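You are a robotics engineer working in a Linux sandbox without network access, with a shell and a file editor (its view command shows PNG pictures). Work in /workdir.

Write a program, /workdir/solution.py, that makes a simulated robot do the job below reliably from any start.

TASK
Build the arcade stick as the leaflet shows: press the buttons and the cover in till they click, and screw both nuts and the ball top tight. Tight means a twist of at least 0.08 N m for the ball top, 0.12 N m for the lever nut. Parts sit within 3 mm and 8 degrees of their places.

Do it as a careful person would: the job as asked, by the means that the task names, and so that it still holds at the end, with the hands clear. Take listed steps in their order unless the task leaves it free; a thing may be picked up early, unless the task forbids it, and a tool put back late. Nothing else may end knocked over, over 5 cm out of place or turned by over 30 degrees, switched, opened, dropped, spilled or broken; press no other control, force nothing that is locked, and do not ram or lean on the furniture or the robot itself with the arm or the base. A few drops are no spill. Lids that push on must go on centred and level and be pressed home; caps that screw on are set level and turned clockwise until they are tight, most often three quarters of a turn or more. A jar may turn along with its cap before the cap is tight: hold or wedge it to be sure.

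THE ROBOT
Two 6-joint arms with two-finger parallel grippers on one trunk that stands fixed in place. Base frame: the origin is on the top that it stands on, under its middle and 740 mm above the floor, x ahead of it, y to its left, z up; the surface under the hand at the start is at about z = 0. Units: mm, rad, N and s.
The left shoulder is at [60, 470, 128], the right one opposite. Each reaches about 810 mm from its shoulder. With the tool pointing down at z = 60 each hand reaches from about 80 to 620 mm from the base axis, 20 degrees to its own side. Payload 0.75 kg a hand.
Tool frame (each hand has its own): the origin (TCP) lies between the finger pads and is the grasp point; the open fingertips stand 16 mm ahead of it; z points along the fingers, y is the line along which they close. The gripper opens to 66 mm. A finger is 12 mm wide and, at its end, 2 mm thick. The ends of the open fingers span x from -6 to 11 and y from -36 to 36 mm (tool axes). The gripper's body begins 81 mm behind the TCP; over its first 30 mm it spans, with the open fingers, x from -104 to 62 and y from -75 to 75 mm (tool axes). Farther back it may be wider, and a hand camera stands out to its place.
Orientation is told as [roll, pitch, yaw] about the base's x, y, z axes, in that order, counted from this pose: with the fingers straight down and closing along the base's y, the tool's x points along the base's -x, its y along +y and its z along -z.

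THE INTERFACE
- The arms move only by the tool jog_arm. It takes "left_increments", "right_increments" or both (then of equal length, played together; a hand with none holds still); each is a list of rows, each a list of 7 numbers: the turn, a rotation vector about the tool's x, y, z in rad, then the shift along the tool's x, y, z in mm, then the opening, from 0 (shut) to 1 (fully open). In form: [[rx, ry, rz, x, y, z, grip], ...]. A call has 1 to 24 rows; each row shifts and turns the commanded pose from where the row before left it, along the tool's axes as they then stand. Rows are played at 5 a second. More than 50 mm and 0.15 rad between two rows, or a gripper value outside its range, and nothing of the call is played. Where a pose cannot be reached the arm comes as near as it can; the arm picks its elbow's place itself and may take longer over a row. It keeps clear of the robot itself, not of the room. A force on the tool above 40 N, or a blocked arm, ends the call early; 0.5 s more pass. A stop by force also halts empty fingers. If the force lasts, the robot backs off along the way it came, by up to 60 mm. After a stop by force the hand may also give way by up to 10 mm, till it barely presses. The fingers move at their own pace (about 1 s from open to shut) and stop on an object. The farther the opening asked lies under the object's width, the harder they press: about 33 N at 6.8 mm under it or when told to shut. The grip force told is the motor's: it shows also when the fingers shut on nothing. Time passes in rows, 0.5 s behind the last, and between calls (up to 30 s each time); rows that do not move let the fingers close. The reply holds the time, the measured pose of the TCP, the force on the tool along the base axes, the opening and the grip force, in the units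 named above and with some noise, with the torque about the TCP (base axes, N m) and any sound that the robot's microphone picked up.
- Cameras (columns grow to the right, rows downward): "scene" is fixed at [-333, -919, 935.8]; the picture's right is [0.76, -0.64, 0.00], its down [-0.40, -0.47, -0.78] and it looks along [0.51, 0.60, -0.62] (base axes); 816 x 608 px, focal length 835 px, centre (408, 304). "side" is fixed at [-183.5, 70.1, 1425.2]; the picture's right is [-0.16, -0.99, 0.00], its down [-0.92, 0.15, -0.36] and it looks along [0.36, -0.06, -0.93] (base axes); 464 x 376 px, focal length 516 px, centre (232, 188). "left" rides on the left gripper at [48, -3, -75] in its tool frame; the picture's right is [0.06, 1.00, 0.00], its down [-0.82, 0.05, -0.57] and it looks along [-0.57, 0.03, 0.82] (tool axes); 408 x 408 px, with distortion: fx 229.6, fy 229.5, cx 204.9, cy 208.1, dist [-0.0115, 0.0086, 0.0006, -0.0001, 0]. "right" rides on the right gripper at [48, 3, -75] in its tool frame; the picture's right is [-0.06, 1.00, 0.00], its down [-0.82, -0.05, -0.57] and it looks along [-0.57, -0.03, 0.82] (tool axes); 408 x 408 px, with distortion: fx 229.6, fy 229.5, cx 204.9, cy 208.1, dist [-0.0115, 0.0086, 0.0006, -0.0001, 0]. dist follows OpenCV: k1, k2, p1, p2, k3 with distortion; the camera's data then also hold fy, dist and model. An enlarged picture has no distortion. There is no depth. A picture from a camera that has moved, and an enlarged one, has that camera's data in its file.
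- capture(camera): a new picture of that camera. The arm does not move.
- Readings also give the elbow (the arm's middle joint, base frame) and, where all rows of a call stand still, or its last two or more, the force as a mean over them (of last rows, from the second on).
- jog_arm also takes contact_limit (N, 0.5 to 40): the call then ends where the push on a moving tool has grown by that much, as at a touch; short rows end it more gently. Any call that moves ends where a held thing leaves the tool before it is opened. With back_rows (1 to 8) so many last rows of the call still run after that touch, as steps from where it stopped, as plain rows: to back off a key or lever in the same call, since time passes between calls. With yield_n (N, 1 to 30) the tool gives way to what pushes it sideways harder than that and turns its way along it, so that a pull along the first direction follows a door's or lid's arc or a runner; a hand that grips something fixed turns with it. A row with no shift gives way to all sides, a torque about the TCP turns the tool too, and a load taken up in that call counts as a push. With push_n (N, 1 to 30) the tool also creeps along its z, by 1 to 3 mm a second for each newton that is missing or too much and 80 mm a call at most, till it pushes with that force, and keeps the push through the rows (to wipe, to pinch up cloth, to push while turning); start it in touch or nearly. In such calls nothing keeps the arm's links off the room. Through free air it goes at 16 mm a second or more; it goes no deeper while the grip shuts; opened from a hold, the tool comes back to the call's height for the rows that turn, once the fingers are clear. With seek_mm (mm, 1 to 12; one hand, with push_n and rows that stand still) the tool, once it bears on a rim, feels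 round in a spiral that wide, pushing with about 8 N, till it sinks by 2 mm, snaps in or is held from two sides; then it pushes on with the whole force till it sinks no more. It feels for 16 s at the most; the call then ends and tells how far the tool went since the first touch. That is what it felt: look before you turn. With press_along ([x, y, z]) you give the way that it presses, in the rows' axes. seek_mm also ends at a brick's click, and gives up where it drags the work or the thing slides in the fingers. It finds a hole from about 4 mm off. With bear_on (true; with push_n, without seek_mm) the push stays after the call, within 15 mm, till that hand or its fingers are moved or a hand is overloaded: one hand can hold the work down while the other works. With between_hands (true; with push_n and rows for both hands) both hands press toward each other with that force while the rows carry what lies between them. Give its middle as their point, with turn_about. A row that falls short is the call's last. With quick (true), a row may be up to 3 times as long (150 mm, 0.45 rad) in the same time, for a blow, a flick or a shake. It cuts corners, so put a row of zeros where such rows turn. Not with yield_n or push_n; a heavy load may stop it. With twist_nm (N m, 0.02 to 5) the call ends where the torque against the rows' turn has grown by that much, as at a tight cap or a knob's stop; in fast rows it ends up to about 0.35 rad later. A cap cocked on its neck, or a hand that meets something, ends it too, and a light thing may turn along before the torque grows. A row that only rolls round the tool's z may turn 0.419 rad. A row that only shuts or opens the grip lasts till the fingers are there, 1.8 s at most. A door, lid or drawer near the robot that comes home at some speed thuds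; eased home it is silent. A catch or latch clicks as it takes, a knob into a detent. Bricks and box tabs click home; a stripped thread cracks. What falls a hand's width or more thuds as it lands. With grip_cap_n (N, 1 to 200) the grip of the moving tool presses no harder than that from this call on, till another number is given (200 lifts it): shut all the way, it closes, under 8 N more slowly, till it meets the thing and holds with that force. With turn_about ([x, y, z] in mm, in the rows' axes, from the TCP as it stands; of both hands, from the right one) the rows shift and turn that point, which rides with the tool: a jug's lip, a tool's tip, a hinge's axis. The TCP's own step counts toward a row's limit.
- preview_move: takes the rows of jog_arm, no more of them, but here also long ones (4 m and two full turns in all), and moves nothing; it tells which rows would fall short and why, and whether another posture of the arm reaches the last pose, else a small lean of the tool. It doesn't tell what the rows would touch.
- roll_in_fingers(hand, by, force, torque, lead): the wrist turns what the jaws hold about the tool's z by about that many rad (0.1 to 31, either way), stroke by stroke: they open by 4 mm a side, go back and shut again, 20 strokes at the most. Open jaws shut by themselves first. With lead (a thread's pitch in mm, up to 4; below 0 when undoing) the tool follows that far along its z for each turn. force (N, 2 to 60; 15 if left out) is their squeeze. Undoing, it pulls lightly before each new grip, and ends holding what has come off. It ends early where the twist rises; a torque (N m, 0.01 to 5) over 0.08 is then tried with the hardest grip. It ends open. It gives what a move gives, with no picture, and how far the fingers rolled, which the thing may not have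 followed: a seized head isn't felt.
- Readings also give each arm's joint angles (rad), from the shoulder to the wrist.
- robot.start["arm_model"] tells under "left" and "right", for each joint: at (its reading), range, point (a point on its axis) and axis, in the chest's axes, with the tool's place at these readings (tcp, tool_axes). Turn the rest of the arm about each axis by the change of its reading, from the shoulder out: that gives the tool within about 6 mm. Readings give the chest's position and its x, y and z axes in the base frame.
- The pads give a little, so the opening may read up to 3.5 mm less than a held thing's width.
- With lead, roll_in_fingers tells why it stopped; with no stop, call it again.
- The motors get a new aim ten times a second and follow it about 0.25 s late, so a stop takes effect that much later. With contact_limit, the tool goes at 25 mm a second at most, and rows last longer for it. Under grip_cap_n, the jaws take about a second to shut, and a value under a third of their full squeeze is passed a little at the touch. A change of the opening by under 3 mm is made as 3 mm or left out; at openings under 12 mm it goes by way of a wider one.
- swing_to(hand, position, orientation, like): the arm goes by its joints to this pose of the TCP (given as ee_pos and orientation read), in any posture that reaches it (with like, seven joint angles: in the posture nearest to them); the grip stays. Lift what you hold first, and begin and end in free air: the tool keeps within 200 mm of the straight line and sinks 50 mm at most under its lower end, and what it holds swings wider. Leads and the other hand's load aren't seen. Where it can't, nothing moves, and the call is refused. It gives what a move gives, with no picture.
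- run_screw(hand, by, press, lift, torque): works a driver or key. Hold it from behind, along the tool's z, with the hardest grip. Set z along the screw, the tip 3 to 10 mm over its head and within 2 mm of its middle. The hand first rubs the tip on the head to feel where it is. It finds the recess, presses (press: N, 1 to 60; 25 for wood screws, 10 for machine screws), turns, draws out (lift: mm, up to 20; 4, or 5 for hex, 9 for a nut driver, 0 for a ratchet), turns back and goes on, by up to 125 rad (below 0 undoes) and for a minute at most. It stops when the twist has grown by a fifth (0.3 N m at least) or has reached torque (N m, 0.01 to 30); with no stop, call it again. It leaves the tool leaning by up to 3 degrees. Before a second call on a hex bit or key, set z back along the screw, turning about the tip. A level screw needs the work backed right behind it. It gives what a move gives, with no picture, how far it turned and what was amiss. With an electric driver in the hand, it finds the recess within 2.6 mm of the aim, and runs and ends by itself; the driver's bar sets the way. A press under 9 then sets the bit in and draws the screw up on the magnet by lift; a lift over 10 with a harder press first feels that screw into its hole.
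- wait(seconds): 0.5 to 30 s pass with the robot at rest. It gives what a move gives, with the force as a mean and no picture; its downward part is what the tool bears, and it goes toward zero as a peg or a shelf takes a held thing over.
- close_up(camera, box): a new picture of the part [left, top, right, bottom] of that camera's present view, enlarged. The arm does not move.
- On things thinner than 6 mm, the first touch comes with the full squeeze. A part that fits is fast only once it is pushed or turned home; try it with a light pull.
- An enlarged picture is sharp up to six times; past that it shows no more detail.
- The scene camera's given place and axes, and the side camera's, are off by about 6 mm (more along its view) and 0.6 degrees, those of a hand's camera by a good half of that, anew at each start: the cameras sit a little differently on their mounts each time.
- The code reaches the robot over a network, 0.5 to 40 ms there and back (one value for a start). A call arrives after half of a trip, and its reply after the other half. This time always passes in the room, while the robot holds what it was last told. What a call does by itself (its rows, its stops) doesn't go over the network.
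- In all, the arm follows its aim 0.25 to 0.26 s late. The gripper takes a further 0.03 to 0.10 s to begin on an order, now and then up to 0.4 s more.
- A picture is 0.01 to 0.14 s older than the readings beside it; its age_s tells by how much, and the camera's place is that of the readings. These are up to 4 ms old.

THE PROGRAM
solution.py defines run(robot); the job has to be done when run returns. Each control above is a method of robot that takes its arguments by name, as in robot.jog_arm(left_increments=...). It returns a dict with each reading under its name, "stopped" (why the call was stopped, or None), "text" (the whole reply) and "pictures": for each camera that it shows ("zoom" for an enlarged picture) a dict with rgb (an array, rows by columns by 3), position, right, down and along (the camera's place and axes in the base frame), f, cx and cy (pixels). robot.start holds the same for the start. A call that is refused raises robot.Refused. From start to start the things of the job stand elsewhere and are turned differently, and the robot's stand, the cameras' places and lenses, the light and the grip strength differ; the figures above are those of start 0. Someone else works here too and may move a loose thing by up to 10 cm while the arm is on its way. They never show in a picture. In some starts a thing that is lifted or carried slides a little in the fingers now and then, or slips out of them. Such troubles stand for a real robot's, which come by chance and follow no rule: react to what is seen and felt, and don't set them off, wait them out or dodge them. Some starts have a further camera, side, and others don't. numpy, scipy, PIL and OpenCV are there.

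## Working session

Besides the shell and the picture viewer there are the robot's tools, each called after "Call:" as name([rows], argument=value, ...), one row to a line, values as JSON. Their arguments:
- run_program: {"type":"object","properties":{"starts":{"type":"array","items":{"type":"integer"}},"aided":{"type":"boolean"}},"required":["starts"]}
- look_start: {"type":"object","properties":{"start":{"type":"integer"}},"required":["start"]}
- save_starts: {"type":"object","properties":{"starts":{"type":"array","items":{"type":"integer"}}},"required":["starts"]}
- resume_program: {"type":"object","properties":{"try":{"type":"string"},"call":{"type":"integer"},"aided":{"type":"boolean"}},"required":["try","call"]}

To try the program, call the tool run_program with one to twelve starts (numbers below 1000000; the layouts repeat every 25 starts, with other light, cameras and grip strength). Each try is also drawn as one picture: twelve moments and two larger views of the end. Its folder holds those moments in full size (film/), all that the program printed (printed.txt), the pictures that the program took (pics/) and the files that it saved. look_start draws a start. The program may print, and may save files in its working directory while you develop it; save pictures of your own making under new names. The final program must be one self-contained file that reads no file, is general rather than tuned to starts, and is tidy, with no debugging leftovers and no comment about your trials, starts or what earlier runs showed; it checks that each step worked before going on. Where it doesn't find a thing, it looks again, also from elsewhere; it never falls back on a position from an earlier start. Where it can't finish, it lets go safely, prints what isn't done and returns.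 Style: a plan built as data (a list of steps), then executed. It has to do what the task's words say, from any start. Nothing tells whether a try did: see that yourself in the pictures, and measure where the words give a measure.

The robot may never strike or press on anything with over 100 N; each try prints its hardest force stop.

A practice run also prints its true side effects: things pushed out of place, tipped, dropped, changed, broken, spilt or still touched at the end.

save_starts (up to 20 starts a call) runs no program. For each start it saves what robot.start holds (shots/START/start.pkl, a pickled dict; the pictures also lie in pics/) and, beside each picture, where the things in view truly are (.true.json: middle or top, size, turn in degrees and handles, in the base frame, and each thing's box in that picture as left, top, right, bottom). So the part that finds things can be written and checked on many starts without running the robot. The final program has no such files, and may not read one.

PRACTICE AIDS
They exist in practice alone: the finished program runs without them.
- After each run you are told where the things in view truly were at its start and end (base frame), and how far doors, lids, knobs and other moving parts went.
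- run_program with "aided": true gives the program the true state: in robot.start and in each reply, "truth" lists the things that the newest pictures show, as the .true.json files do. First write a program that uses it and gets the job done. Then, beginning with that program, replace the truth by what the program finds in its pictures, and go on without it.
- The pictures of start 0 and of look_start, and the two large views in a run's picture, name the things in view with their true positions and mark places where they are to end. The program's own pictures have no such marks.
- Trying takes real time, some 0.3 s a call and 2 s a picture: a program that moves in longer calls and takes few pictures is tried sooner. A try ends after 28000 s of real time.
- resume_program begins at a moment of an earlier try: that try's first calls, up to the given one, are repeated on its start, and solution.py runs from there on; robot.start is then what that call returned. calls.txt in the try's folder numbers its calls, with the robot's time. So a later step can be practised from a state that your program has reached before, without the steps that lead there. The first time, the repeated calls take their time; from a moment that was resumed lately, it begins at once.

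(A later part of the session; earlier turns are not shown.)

View /workdir/v/a.png

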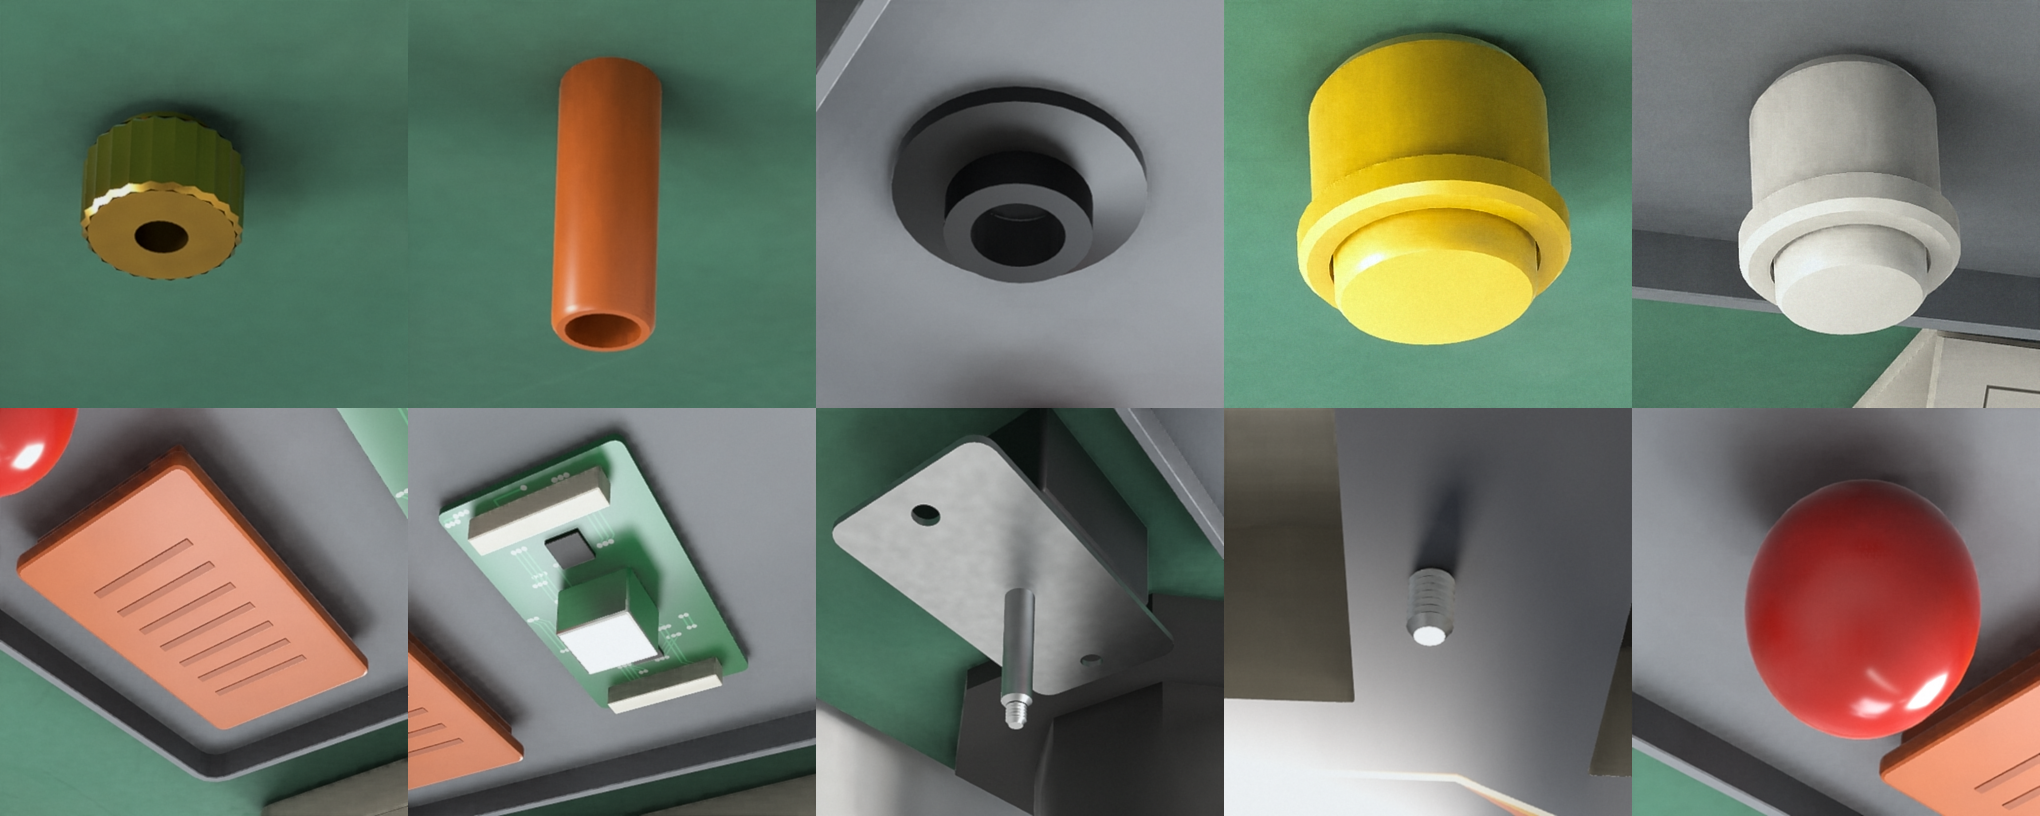

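```bash
cd /workdir && wc -l src/*.py dev/*.py && cat src/a_geometry.py src/b_vision.py
```

```text
   184 src/a_geometry.py
   179 src/b_vision.py
   230 src/c_parts.py
   372 src/d_hand.py
   103 src/e_room.py
   123 src/f_bench.py
   189 src/g_skills.py
    20 dev/a1.py
    39 dev/a2.py
    38 dev/a3.py
    21 dev/a4.py
    20 dev/d1.py
    22 dev/d2.py
    18 dev/d3.py
    18 dev/d4.py
    21 dev/dbg.py
    24 dev/e1.py
    37 dev/e2.py
    22 dev/e3.py
    49 dev/f1.py
    60 dev/g1.py
    17 dev/h1.py
    29 dev/h2.py
    49 dev/harness.py
    13 dev/j1.py
     5 dev/j2.py
    70 dev/kin0.py
    39 dev/m1.py
    19 dev/m2.py
    18 dev/mont.py
    13 dev/p1.py
  1380 dev/sol.py
    11 dev/t1.py
    32 dev/t2.py
    14 dev/t3.py
    13 dev/t4.py
    12 dev/t5.py
    12 dev/t6.py
    16 dev/t7.py
    17 dev/util.py
    99 dev/vis0.py
    16 dev/x1.py
    42 dev/x2.py
    21 dev/x3.py
     7 dev/x4.py
    16 dev/x5.py
    11 dev/x6.py
  3780 total
"""Builds the arcade stick of the leaflet with two arms and their hand cameras.

Each arm first calibrates itself against the case.  Every part is then found, picked, measured
in the fingers, brought to its place on the case as the camera sees it, seated and checked.
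Units are mm, rad, N and s; a pose is a 4 x 4 matrix.
"""
from copy import copy
from dataclasses import dataclass
from functools import cached_property

import cv2
import numpy as np
from scipy.optimize import least_squares
from scipy.spatial.transform import Rotation

DEG = np.pi / 180
DOWN = np.diag([-1.0, 1.0, -1.0])
UP = np.array([0.0, 0.0, 1.0])


class Trouble(Exception):
    """A step did not work out."""


# ---------------------------------------------------------------- poses

def turn(vector):
    return cv2.Rodrigues(np.array(vector, float))[0]


def turn_of(matrix):
    return Rotation.from_matrix(matrix[:3, :3]).as_rotvec()


def pose(rotation, position):
    matrix = np.eye(4)
    matrix[:3, :3], matrix[:3, 3] = rotation, position
    return matrix


def shift(x, y, z):
    return pose(np.eye(3), (x, y, z))


def level(x, y, z, yaw=0.0):
    return pose(turn(UP * yaw), (x, y, z))


def twist(step):
    """The pose of a shift (first three numbers) and a rotation vector (last three)."""
    return pose(turn(step[3:]), step[:3])


def twist_of(matrix):
    return np.r_[matrix[:3, 3], turn_of(matrix)]


def inverse(matrix):
    return pose(matrix[:3, :3].T, -matrix[:3, :3].T @ matrix[:3, 3])


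def carry(matrix, points):
    return np.asarray(points, float) @ matrix[:3, :3].T + matrix[:3, 3]


def from_axes(axes, position):
    left, _, right = np.linalg.svd(np.array(axes, float).T)
    return pose(left @ right, position)


def tool_pose(position, yaw, pitch=0.0):
    """Fingers down; the camera looks along yaw, and a positive pitch leans the fingers that way."""
    return pose(turn(UP * yaw) @ turn((0, -pitch, 0)) @ DOWN, position)


def yaw_of(matrix):
    return np.arctan2(-matrix[0, 1], matrix[1, 1])


def tilt_of(matrix):
    return np.arccos(min(1.0, abs(matrix[2, 2])))


def wrap(angle, period=2 * np.pi):
    return (angle + period / 2) % period - period / 2


def length(vectors):
    return np.linalg.norm(vectors, axis=-1)


def unit(vectors):
    return vectors / (length(vectors)[..., None] + 1e-12)


# ---------------------------------------------------------------- shapes

@dataclass
class Prism:
    """An upright box with rounded corners; a cylinder where the rounding takes the whole width."""
    wide: float
    deep: float
    low: float
    high: float
    rounding: float = 0.0
    x: float = 0.0
    y: float = 0.0

    def distance(self, points):
        dx = np.abs(points[..., 0] - self.x) - self.wide / 2 + self.rounding
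        dy = np.abs(points[..., 1] - self.y) - self.deep / 2 + self.rounding
        side = np.hypot(np.maximum(dx, 0), np.maximum(dy, 0)) + np.minimum(np.maximum(dx, dy), 0) - self.rounding
        cap = np.maximum(self.low - points[..., 2], points[..., 2] - self.high)
        return np.hypot(np.maximum(side, 0), np.maximum(cap, 0)) + np.minimum(np.maximum(side, cap), 0)

    def rim(self, z, step):
        """Rows of point and tangent round the prism at a height, counterclockwise."""
        a, b, r = self.wide / 2 - self.rounding, self.deep / 2 - self.rounding, self.rounding
        rows = []
        for k, (x, y) in enumerate(((a, b), (-a, b), (-a, -b), (a, -b))):
            t = (k + spread(r * np.pi / 2, step)) * np.pi / 2
            rows.append(np.c_[x + r * np.cos(t), y + r * np.sin(t), 0 * t, -np.sin(t), np.cos(t), 0 * t])
            out = np.array([-np.sin(k * np.pi / 2), np.cos(k * np.pi / 2), 0]) * r
            end = (-x, y, 0) if k % 2 == 0 else (x, -y, 0)
            rows.append(stroke(out + (x, y, 0), out + end, step))
        return np.vstack(rows) + (self.x, self.y, z, 0, 0, 0)

    def edges(self, eye, step):
        rows = [self.rim(self.high, step)]
        if self.high > self.low:
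            rows.append(self.rim(self.low, step))
            fine = self.rim(0.0, 0.25)
            facing = np.cross(fine[:, 3:], UP) @ eye > (np.cross(fine[:, 3:], UP) * fine[:, :3]).sum(1)
            for x, y in fine[facing != np.roll(facing, 1), :2]:
                rows.append(stroke((x, y, self.low), (x, y, self.high), step))
        return np.vstack(rows)


@dataclass
class Sphere:
    radius: float
    z: float

    @property
    def high(self):
        return self.z + self.radius

    def distance(self, points):
        return length(points - UP * self.z) - self.radius

    def edges(self, eye, step):
        sight = eye - UP * self.z
        ratio = self.radius / length(sight)
        across = unit(np.cross(sight, (0.1, 1.0, 0.2)))
        over = unit(np.cross(sight, across))
        t = 2 * np.pi * spread(2 * np.pi * self.radius, step)[:, None]
        ring = self.radius * np.sqrt(1 - ratio ** 2) * (np.cos(t) * across + np.sin(t) * over)
        return np.c_[UP * self.z + sight * ratio ** 2 + ring, np.cos(t) * over - np.sin(t) * across]


def cylinder(diameter, low, high, x=0.0, y=0.0):
    return Prism(diameter, diameter, low, high, diameter / 2, x, y)


def spread(size, step):
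    count = int(size / step + 0.5)
    return (np.arange(count) + 0.5) / max(count, 1)


def stroke(start, end, step):
    start, end = np.array(start, float), np.array(end, float)
    t = spread(length(end - start), step)[:, None]
    return np.c_[start + t * (end - start), 0 * t + unit(end - start)]


def distance_to(solids, points):
    return np.min([solid.distance(points) for solid in solids], axis=0)


def hidden(solids, eye, points):
    """Which points lie behind or in the solids, as seen from the eye."""
    along = np.r_[np.arange(0.0, 12, 0.75), np.arange(12.0, 70, 2)]
    rays = points[:, None] + along[:, None] * unit(eye - points)[:, None]
    return distance_to(solids, rays).min(1) < -0.15


# ---------------------------------------------------------------- pictures

class View:
    """A picture, its lens, and the pose of its camera."""

    def __init__(self, picture):
        self.rgb = picture["rgb"]
        self.focal = np.array([picture["f"], picture.get("fy", picture["f"])])
        self.centre = np.array([picture["cx"], picture["cy"]]) - 0.5
        self.dist = np.array(picture.get("dist", np.zeros(5)), float)
        self.told = from_axes([picture["right"], picture["down"], picture["along"]], picture["position"])
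        self.pose = self.told
        self.joints = None
        self.free = np.ones(self.rgb.shape[:2], np.float32)
        logs = np.log(cv2.GaussianBlur(self.rgb.astype(np.float32), (0, 0), 0.6) + 20)
        red, green, blue = cv2.split(logs)
        self.tones = np.dstack([(red + green + blue) / 3, 2 * (red - blue), 2 * green - red - blue])

    def pixels(self, points):
        """Where points given in the camera's frame show."""
        flat = points[..., :2] / np.maximum(points[..., 2:], 1)
        x, y = flat[..., :1], flat[..., 1:]
        r2 = np.minimum(x * x + y * y, 3)
        k1, k2, p1, p2, k3 = self.dist
        skew = np.concatenate([2 * p1 * x * y + p2 * (r2 + 2 * x * x), p1 * (r2 + 2 * y * y) + 2 * p2 * x * y], -1)
        return (flat * (1 + r2 * (k1 + r2 * (k2 + r2 * k3))) + skew) * self.focal + self.centre

    def sample(self, image, pixels, border=cv2.BORDER_REPLICATE):
        grid = np.atleast_3d(pixels.astype(np.float32)).reshape(len(pixels), -1, 2)
        values = cv2.remap(image, grid, None, cv2.INTER_LINEAR, borderMode=border)
        return values.reshape(pixels.shape[:-1] + image.shape[2:])

    def shows(self, points):
        """Which points of the camera's frame are in the picture and not behind the fingers."""
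        return (points[..., 2] > 20) & (self.sample(self.free, self.pixels(points), cv2.BORDER_CONSTANT) > 0.99)

    def cover(self, polygon, margin):
        corners = np.round(np.clip(self.pixels(polygon), -4000, 4000)).astype(np.int32)
        cv2.fillPoly(self.free, [corners], 0)
        cv2.polylines(self.free, [corners], True, 0, max(1, int(2 * margin)))


@dataclass
class Fit:
    """A model's pose in the camera's frame, with how well its edges were found."""
    seen: np.ndarray
    weight: np.ndarray
    matched: int
    tried: int

    @property
    def share(self):
        return self.matched / max(self.tried, 1)


def find_edges(view, pixels, normals, contrast, reach):
    """The likeliest edge along each normal: its offset and how far it is to be trusted."""
    offsets = np.arange(-int(4 * reach) - 3, int(4 * reach) + 4) * 0.5
    tones = view.sample(view.tones, pixels[:, None] + offsets[:, None] * normals[:, None])
    change, offsets = tones[:, 2:] - tones[:, :-2], offsets[1:-1]
    strength = np.where(contrast.any(1)[:, None], np.maximum((change * contrast[:, None]).sum(2), 0), length(change))
    peak = (strength[:, 1:-1] >= strength[:, :-2]) & (strength[:, 1:-1] > strength[:, 2:])
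    score = (np.minimum(strength, 0.25 + 0.1 * strength) * np.exp(-0.5 * (offsets / reach) ** 2))[:, 1:-1] * peak
    row, best = np.arange(len(pixels)), score.argmax(1)
    before, top, after = (strength[row, best + k] for k in range(3))
    fine = 0.25 * np.clip((before - after) / (before - 2 * top + after - 1e-9), -1, 1)
    return offsets[best + 1] + fine, peak[row, best] * np.clip((top - 0.02) / 0.1, 0, 1)


def fit_edges(view, edges, prior, sigma, reaches, start=None):
    """Moves a model onto the picture's edges.

    edges(seen) gives rows of point, tangent and expected contrast in the model's frame; prior is the
    expected pose in the camera's frame, sigma its spread, and reaches are the search widths in pixels.
    """
    seen = prior if start is None else start
    stiffness = np.diag(1 / np.array(sigma, float) ** 2)
    rows = None
    for stage, reach in enumerate(reaches):
        if stage % 2 == 0:
            rows = edges(seen)
        if len(rows) < 6:
            return Fit(seen, np.zeros((6, 6)), 0, len(rows))
        points = rows[:, :3]
        pixels = view.pixels(carry(seen, points))
        along = unit(view.pixels(carry(seen, points + 0.1 * rows[:, 3:6])) - pixels)
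        normals = np.c_[-along[:, 1], along[:, 0]]
        offsets, trust = find_edges(view, pixels, normals, rows[:, 6:], reach)
        goals = pixels + offsets[:, None] * normals
        for _ in range(3):
            spots = carry(seen, points)
            miss = ((view.pixels(spots) - goals) * normals).sum(1)
            pull = normals * view.focal / spots[:, 2:]
            pull = np.c_[pull, -(pull * spots[:, :2]).sum(1) / spots[:, 2]] @ seen[:3, :3]
            slope = np.c_[pull, np.cross(points, pull)]
            share = trust / (1 + (3 * miss / reach) ** 2) ** 2 / max(1, reach / 2) ** 2
            weight = slope.T @ (slope * share[:, None])
            gradient = slope.T @ (share * miss) + stiffness @ twist_of(inverse(prior) @ seen)
            seen = seen @ twist(-np.linalg.solve(weight + stiffness, gradient))
    return Fit(seen, weight, int(((trust > 0.15) & (np.abs(miss) < reaches[-1] / 2)).sum()), len(rows))


def with_contrast(rows, contrast=(0.0, 0.0, 0.0)):
    return np.c_[rows, np.tile(contrast, (len(rows), 1))]


def flatten(view, seen, xs, ys):
    """The picture laid onto the plane z = 0 of a frame: its pixels, and where it is seen."""
    x, y = np.meshgrid(xs, ys)
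    points = carry(seen, np.dstack([x, y, 0 * x]))
    return view.pixels(points), (view.shows(points) & (length(points) < 620)).astype(np.float32)


# ---------------------------------------------------------------- the case

CASE_HEIGHT = 50.0
LARGE_HOLES = [(-6, -17), (-6, -58), (35, -5), (35, -46), (76, -5), (76, -46), (117, -12), (117, -53)]
SMALL_HOLES = [(35, 62), (76, 62), (117, 62)]
BOARD_POCKET = Prism(76, 44, 0, 0, 0.01, -82, 62)
LEVER_POCKET = Prism(58, 58, 0, 0, 0.01, -92, -26)
STUDS = [(-92, 14), (-92, -66)]
CASE_BODY = Prism(300, 190, -CASE_HEIGHT, 0, 12)
OPENINGS = ([cylinder(30.4, 0, 0, *hole) for hole in LARGE_HOLES]
            + [cylinder(24.4, 0, 0, *hole) for hole in SMALL_HOLES] + [BOARD_POCKET, LEVER_POCKET])
STRIPE = [(150, 43.7), (-24.5, 43.7), (-42.8, 19), (-42.8, -58), (-60.5, -74), (-150, -74),
          (-150, -83), (-59.5, -83), (-40.5, -65), (-40.5, 18), (-23.5, 34.8), (150, 34.8)]
LIGHTER, DARKER, LESS_ORANGE = (1.0, 0.0, 0.0), (-1.0, 0.0, 0.0), (-0.4, -0.9, 0.0)
STRIPE_EDGES = [((148, 43.7), (-22, 43.7), DARKER), ((-22, 34.8), (148, 34.8), LESS_ORANGE),
                ((-61, -74), (-148, -74), DARKER), ((-148, -82.9), (-61, -82.9), LESS_ORANGE),
                ((-40.5, -56), (-40.5, 17), DARKER), ((-42.8, 17), (-42.8, -56), DARKER)]
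CASE_EDGES = np.vstack([with_contrast(shape.rim(0, 2.5)) for shape in OPENINGS + [CASE_BODY]]
                       + [with_contrast(stroke((*a, 0), (*b, 0), 2.5), tone) for a, b, tone in STRIPE_EDGES])


def band_pass(image, known):
    def mean(width):
        return cv2.GaussianBlur(image * known, (0, 0), width) / (cv2.GaussianBlur(known, (0, 0), width) + 1e-3)
    return (mean(1) - mean(6)) * known


def case_pattern():
    """How warm the colours of the case's top are, in cells of 2 mm."""
    x, y = np.meshgrid(np.arange(-149.5, 150), np.arange(-94.5, 95))
    warmth = (distance_to(OPENINGS, np.dstack([x, y, 0 * x])) <= 0).astype(np.float32)
    cv2.fillPoly(warmth, [np.round(np.array(STRIPE) + (149.5, 94.5)).astype(np.int32)], 3)
    warmth = cv2.resize(warmth, None, fx=0.5, fy=0.5, interpolation=cv2.INTER_AREA)
    return band_pass(warmth, np.ones_like(warmth))


def search_case(view, seen, reach, yaws):
    """Rough poses of the case near an expected one, the best match first."""
    pattern = case_pattern()
    found = []
    for yaw in yaws:
        for scale in (-0.06, 0.0, 0.06):
            trial = seen @ level(0, 0, scale * inverse(seen)[2, 3], yaw)
            pixels, known = flatten(view, trial, np.arange(-149.0 - reach, 150 + reach, 2),
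                                    np.arange(-94.0 - reach, 95 + reach, 2))
            warmth = np.clip(band_pass(view.sample(view.tones, pixels)[..., 1], known), -0.5, 0.5)
            energy = ((cv2.matchTemplate(warmth ** 2, np.ones_like(pattern), cv2.TM_CCORR) + 5)
                      * (cv2.matchTemplate(known, pattern ** 2, cv2.TM_CCORR) + 50))
            _, score, _, (i, j) = cv2.minMaxLoc(cv2.matchTemplate(warmth, pattern, cv2.TM_CCORR) / np.sqrt(energy))
            found.append((score, trial @ shift(2 * i - reach, 2 * j - reach, 0)))
    return [trial for _, trial in sorted(found, key=lambda entry: -entry[0])]


def case_edges(view, covers=()):
    """The edges of the case that show; covers are pairs of a pose on the case and solids."""
    def edges(seen):
        rows = CASE_EDGES[view.shows(carry(seen, CASE_EDGES[:, :3]))]
        for place, solids in covers:
            into = inverse(place)
            points = carry(into, rows[:, :3])
            near = np.flatnonzero(distance_to(solids, points) < 70)
            rows = np.delete(rows, near[hidden(solids, (into @ inverse(seen))[:3, 3], points[near])], 0)
        return rows
    return edges
```

```bash
cd /workdir && cat src/c_parts.py
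```

```text
# ---------------------------------------------------------------- the parts

@dataclass(eq=False)
class Form:
    """The shape of a part that stands on z = 0, and how the fingers take it."""
    solids: list
    marks: list             # flat outlines on the solids, such as the mouths of holes
    outline: list           # flat outlines at one height, by which the part is searched for
    face: list              # points that show its colour
    grip_width: float
    grip_height: float
    grip_depth: float       # how far the fingertips reach below that height
    symmetry: float = 0.0   # the turn after which it looks the same; 0 where it is round
    grip_yaws: tuple = tuple(np.arange(0, 360, 15) * DEG)

    @property
    def radius(self):
        return length(self.outline[0].rim(0, 2)[:, :2]).max()

    @property
    def height(self):
        return max(solid.high for solid in self.solids)

    @cached_property
    def skin(self):
        eyes = [(300, 0, 0), (0, 300, 0), (0, 0, 300)]
        return np.vstack([solid.edges(np.array(eye, float), 8)[:, :3] for solid in self.solids for eye in eyes])

    def grasp(self, yaw, pitch, off_axis):
        """The tool's pose on the part; the middle of the pads lies off the tool's axis."""
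        rise = max(0.0, self.grip_depth * (np.cos(pitch) - 1) + 5 * abs(np.sin(pitch)))
        return tool_pose((0, 0, self.grip_height + rise), yaw, pitch) @ shift(-off_axis, 0, self.grip_depth - TIP)

    def edges(self, eye, step):
        rows = np.vstack([shape.edges(eye, step) for shape in self.solids + self.marks])
        return rows[~hidden(self.solids, eye, rows[:, :3])]


@dataclass(eq=False)
class Kind:
    name: str
    form: Form
    count: int
    hue: tuple = (-180, 180)
    saturation: tuple = (0.0, 1.0)
    brightness: tuple = (0.0, 99.0)     # compared with the ground round it

    def has_colour(self, colour, ground):
        hue, saturation, _ = cv2.cvtColor(np.float32([[colour]]) / 255, cv2.COLOR_RGB2HSV)[0, 0]
        values = (wrap(hue, 360), saturation, colour.sum() / (ground.sum() + 1))
        return all(low <= value <= high for value, (low, high) in zip(values, (self.hue, self.saturation, self.brightness)))


@dataclass(eq=False)
class Thing:
    kind: Kind
    pose: np.ndarray
    score: float = 1.0
    sharpness: float = 0.0  # pixels per mm in the picture that showed it

    @property
    def merit(self):
        return (self.score - 0.6) * min(self.sharpness, 2.0) ** 2

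    @property
    def place(self):
        return self.pose[:3, 3]

    def overlaps(self, other):
        return any(a.kind.form.outline[0].distance(carry(inverse(a.pose), b.place) * (1, 1, 0) + UP * a.kind.form.outline[0].high) < 4
                   for a, b in ((self, other), (other, self)))


def ring(diameter, z, x=0.0, y=0.0):
    return cylinder(diameter, z, z, x, y)


def spots(diameter, z):
    return ring(diameter, z).rim(z, diameter / 4)[:, :3]


def button(body):
    return Form([cylinder(body, 1.2, 17), cylinder(body + 4, 17, 20), cylinder(body - 4.7, 20.6, 25.2)], [],
                [ring(body + 4, 19)], spots(body / 2, 25), body + 4, 18.5, 5.5)


LARGE, SMALL = button(29.8), button(23.8)
NUT = Kind("nut", Form([cylinder(19.8, 0, 11.5)], [ring(6, 11.5)], [ring(19.8, 11.5), ring(6, 11.5)], spots(13, 11.5),
                       20, 7.5, 4), 2, (22, 65), (0.3, 1))
SLEEVE = Kind("sleeve", Form([cylinder(13.2, 0, 32)], [ring(9.6, 32)], [ring(11.5, 32)],
                             np.r_[spots(11.4, 32), spots(11.4, 28), spots(11.4, 24)], 13, 26, 6), 1, (5, 35), (0.3, 1))
DISC = Kind("dust disc", Form([cylinder(37.8, 0, 2.4), cylinder(22, 2.4, 9)], [ring(14, 9)], [ring(37.8, 2)],
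                              np.r_[spots(30, 2.4), spots(18, 9)], 22, 6.2, 2.6), 1, saturation=(0, 0.45), brightness=(0, 0.95))
BALL = Kind("ball top", Form([Sphere(17.4, 17.4)], [], [ring(35.5, 17.4)], spots(18, 32), 35, 17.4, 9), 1, (-15, 14), (0.45, 1))
BOARD = Kind("encoder board",
             Form([Prism(74, 42, 0, 1.6, 2), Prism(16, 18, 1.6, 14.5, 0.5), Prism(5, 30, 1.6, 7.8, 0.1, 31),
                   Prism(5, 30, 1.6, 7.8, 0.1, -31)], [],
                  [Prism(74, 42, 5, 5, 2), Prism(5, 30, 5, 5, 0.1, 31), Prism(5, 30, 5, 5, 0.1, -31)],
                  [(x, y, 1.6) for x in (-20, -10, 10, 20) for y in (-16, 16)], 16, 9.5, 4.5, np.pi, (90 * DEG, -90 * DEG)),
             1, (110, 175), (0.15, 1))
COVER = Kind("cover", Form([Prism(81.6, 49.6, 6, 9.8, 3), Prism(74, 42, 0, 6, 1)], [], [Prism(81.6, 49.6, 9, 9, 3)],
                           spots(36, 10), 50, 8, 4.5, np.pi, (0, np.pi)), 1, (5, 35), (0.25, 1))
LEVER = Kind("lever unit",
             Form([Prism(55, 102, 27, 29.3, 5), Prism(55.6, 55.6, 0, 27, 1), cylinder(9, 29.3, 62), cylinder(6.4, 62, 69.5)],
                  [ring(7.2, 29.3, 0, 40), ring(7.2, 29.3, 0, -40)],
                  [Prism(55, 102, 29, 29, 5), ring(7.2, 29, 0, 40), ring(7.2, 29, 0, -40)],
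                  spots(44, 29.3), 9, 50, 9, np.pi), 1, saturation=(0, 0.35))
WHITE = Kind("white button", SMALL, 3, saturation=(0, 0.3), brightness=(1.1, 99))
RED = Kind("red button", LARGE, 2, (-15, 14), (0.3, 1))
YELLOW = Kind("yellow button", LARGE, 2, (35, 70), (0.25, 1))
GREEN = Kind("green button", LARGE, 2, (105, 160), (0.3, 1))
BLUE = Kind("blue button", LARGE, 2, (-165, -115), (0.3, 1))
KINDS = [BOARD, COVER, WHITE, RED, YELLOW, GREEN, BLUE, LEVER, NUT, SLEEVE, DISC, BALL]


def unhidden(rows, eye, covers):
    """The rows whose points no cover hides; covers are pairs of a pose and solids."""
    for place, solids in covers:
        into = inverse(place)
        points = carry(into, rows[:, :3])
        near = np.flatnonzero(distance_to(solids, points) < 70)
        rows = np.delete(rows, near[hidden(solids, carry(into, eye), points[near])], 0)
    return rows


def fit_form(view, form, prior, sigma, reach, covers=(), start=None):
    """Fits a part, searching this many mm round where it is expected; covers are in the camera's frame."""
    scale = view.focal[0] / prior[2, 3]
    finest = max(1.2, 0.55 * scale)

    def edges(seen):
        rows = form.edges(inverse(seen)[:3, 3], max(0.7, 1.5 / scale, form.radius / 25))
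        rows = rows[view.shows(carry(seen, rows[:, :3]))]
        into = inverse(seen)
        return with_contrast(unhidden(rows, into[:3, 3], [(into @ place, solids) for place, solids in covers]))
    return fit_edges(view, edges, prior, sigma, np.geomspace(max(reach * scale, finest), finest, 6), start)


def direction_field(view, seen, xs, ys):
    """The direction of the picture's edges on a plane, as the cosine and sine of twice their angle."""
    pixels, known = flatten(view, seen, xs, ys)
    cell = (xs[1] - xs[0]) * view.focal[0] / abs(inverse(seen)[2, 3])
    tones = view.sample(cv2.GaussianBlur(view.tones, (0, 0), max(0.3, 0.4 * cell)), pixels)
    dx, dy = (cv2.Sobel(tones, cv2.CV_32F, k, 1 - k, scale=1 / 8) for k in (1, 0))
    weight = known / ((dx * dx + dy * dy).sum(2) + (0.03 * min(cell, 1.0)) ** 2)
    return (dx * dx - dy * dy).sum(2) * weight, 2 * (dx * dy).sum(2) * weight


def match_outline(view, form, area):
    """Poses on the bench, within an area (least and greatest x and y), where a form's outline shows."""
    cell = float(np.clip(form.radius / 12, 1.0, 2.5))
    xs, ys = np.arange(area[0], area[2], cell), np.arange(area[1], area[3], cell)
    fields = direction_field(view, inverse(view.pose) @ shift(0, 0, form.outline[0].high + 2), xs, ys)
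    rows = np.vstack([shape.rim(0, 0.5) for shape in form.outline])
    half = int(form.radius / cell) + 2
    yaws = np.arange(0, form.symmetry, 5 * DEG) if form.symmetry else [0.0]
    scores = []
    for yaw in yaws:
        i, j = np.round(carry(level(0, 0, 0, yaw), rows[:, :3])[:, :2] / cell + half).astype(int).T
        angle = 2 * (np.arctan2(rows[:, 4], rows[:, 3]) + yaw)
        score = 0
        for image, wave in zip(fields, (np.cos, np.sin)):
            kernel = np.zeros((2 * half + 1, 2 * half + 1), np.float32)
            np.add.at(kernel, (j, i), -wave(angle) / len(rows))
            score = score + cv2.filter2D(image, -1, kernel, borderType=cv2.BORDER_CONSTANT)
        scores.append(score)
    best = np.max(scores, axis=0)
    peaks = np.argwhere((best > 0.45) & (best == cv2.dilate(best, np.ones((half, half)))))
    return [level(xs[i], ys[j], 0, yaws[np.argmax([score[j, i] for score in scores])]) for j, i in peaks]


def colours_of(view, form, seen):
    """The colour of a part's face and that of the ground round it."""
    around = form.outline[0].rim(0, 4)
    around = around[:, :3] + 8 * np.cross(around[:, 3:], UP) + UP * form.outline[0].high
    return [np.median(view.sample(view.rgb, view.pixels(carry(seen, points))), axis=0) for points in (form.face, around)]


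def edge_score(view, rows, seen):
    """How well the picture's edges run along a model's, from -1 to 1."""
    rows = rows[view.shows(carry(seen, rows[:, :3]))]
    if len(rows) < 6:
        return 0.0
    pixels = view.pixels(carry(seen, rows[:, :3]))
    along = unit(view.pixels(carry(seen, rows[:, :3] + 0.1 * rows[:, 3:6])) - pixels)
    with_, across = (((view.sample(view.tones, pixels + way / 2) - view.sample(view.tones, pixels - way / 2)) ** 2).sum(1)
                     for way in (along, along[:, ::-1] * (-1, 1)))
    return float(np.mean((across - with_) / (across + with_ + 0.03 ** 2)))


def likeness(view, form, seen, in_view):
    """How much the picture shows a form at a pose; 0 where too little of it is in view."""
    eye = inverse(seen)[:3, 3]
    rows = form.edges(eye, 1.5)
    if view.shows(carry(seen, rows[:, :3])).mean() < in_view:
        return 0.0
    return edge_score(view, rows, seen)


def judge(view, kind, seen, in_view):
    """How sure it is that a part of this kind shows at a pose."""
    if not kind.has_colour(*colours_of(view, kind.form, seen)):
        return 0.0
    score = likeness(view, kind.form, seen, in_view)
    # A red button has nearly the outline of the ball: it wins where the rim of its plunger shows.
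    if kind is RED:
        return min(score, 0.2 + edge_score(view, LARGE.solids[-1].rim(LARGE.height, 1.5), seen))
    return min(score, 0.73) if kind is BALL else score


def detect(view, kinds, area, in_view=0.9):
    """The parts of these kinds that stand in an area of the bench."""
    found, into = [], inverse(view.pose)
    xs, ys = np.arange(area[0], area[2] + 9, 10), np.arange(area[1], area[3] + 9, 10)
    rows, columns = np.nonzero(flatten(view, into @ shift(0, 0, 15), xs, ys)[1])
    if len(rows) < 9:
        return found
    area = xs[columns.min()] - 10, ys[rows.min()] - 10, xs[columns.max()] + 10, ys[rows.max()] + 10
    for form in dict.fromkeys(kind.form for kind in kinds):
        alike = [kind for kind in kinds if kind.form is form]
        for rough in match_outline(view, form, area):
            seen = into @ rough @ shift(0, 0, 2)
            if any(kind.has_colour(*colours_of(view, form, seen)) for kind in alike):
                spin = 3 * DEG if form.symmetry else 1e-4
                seen = fit_form(view, form, seen, (4, 4, 1.5, 0.3 * DEG, 0.3 * DEG, spin), 2.5).seen
                found += [Thing(kind, view.pose @ seen, judge(view, kind, seen, in_view), view.focal[0] / seen[2, 3])
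                          for kind in alike]
    return [thing for thing in found if thing.score > 0.62]
```

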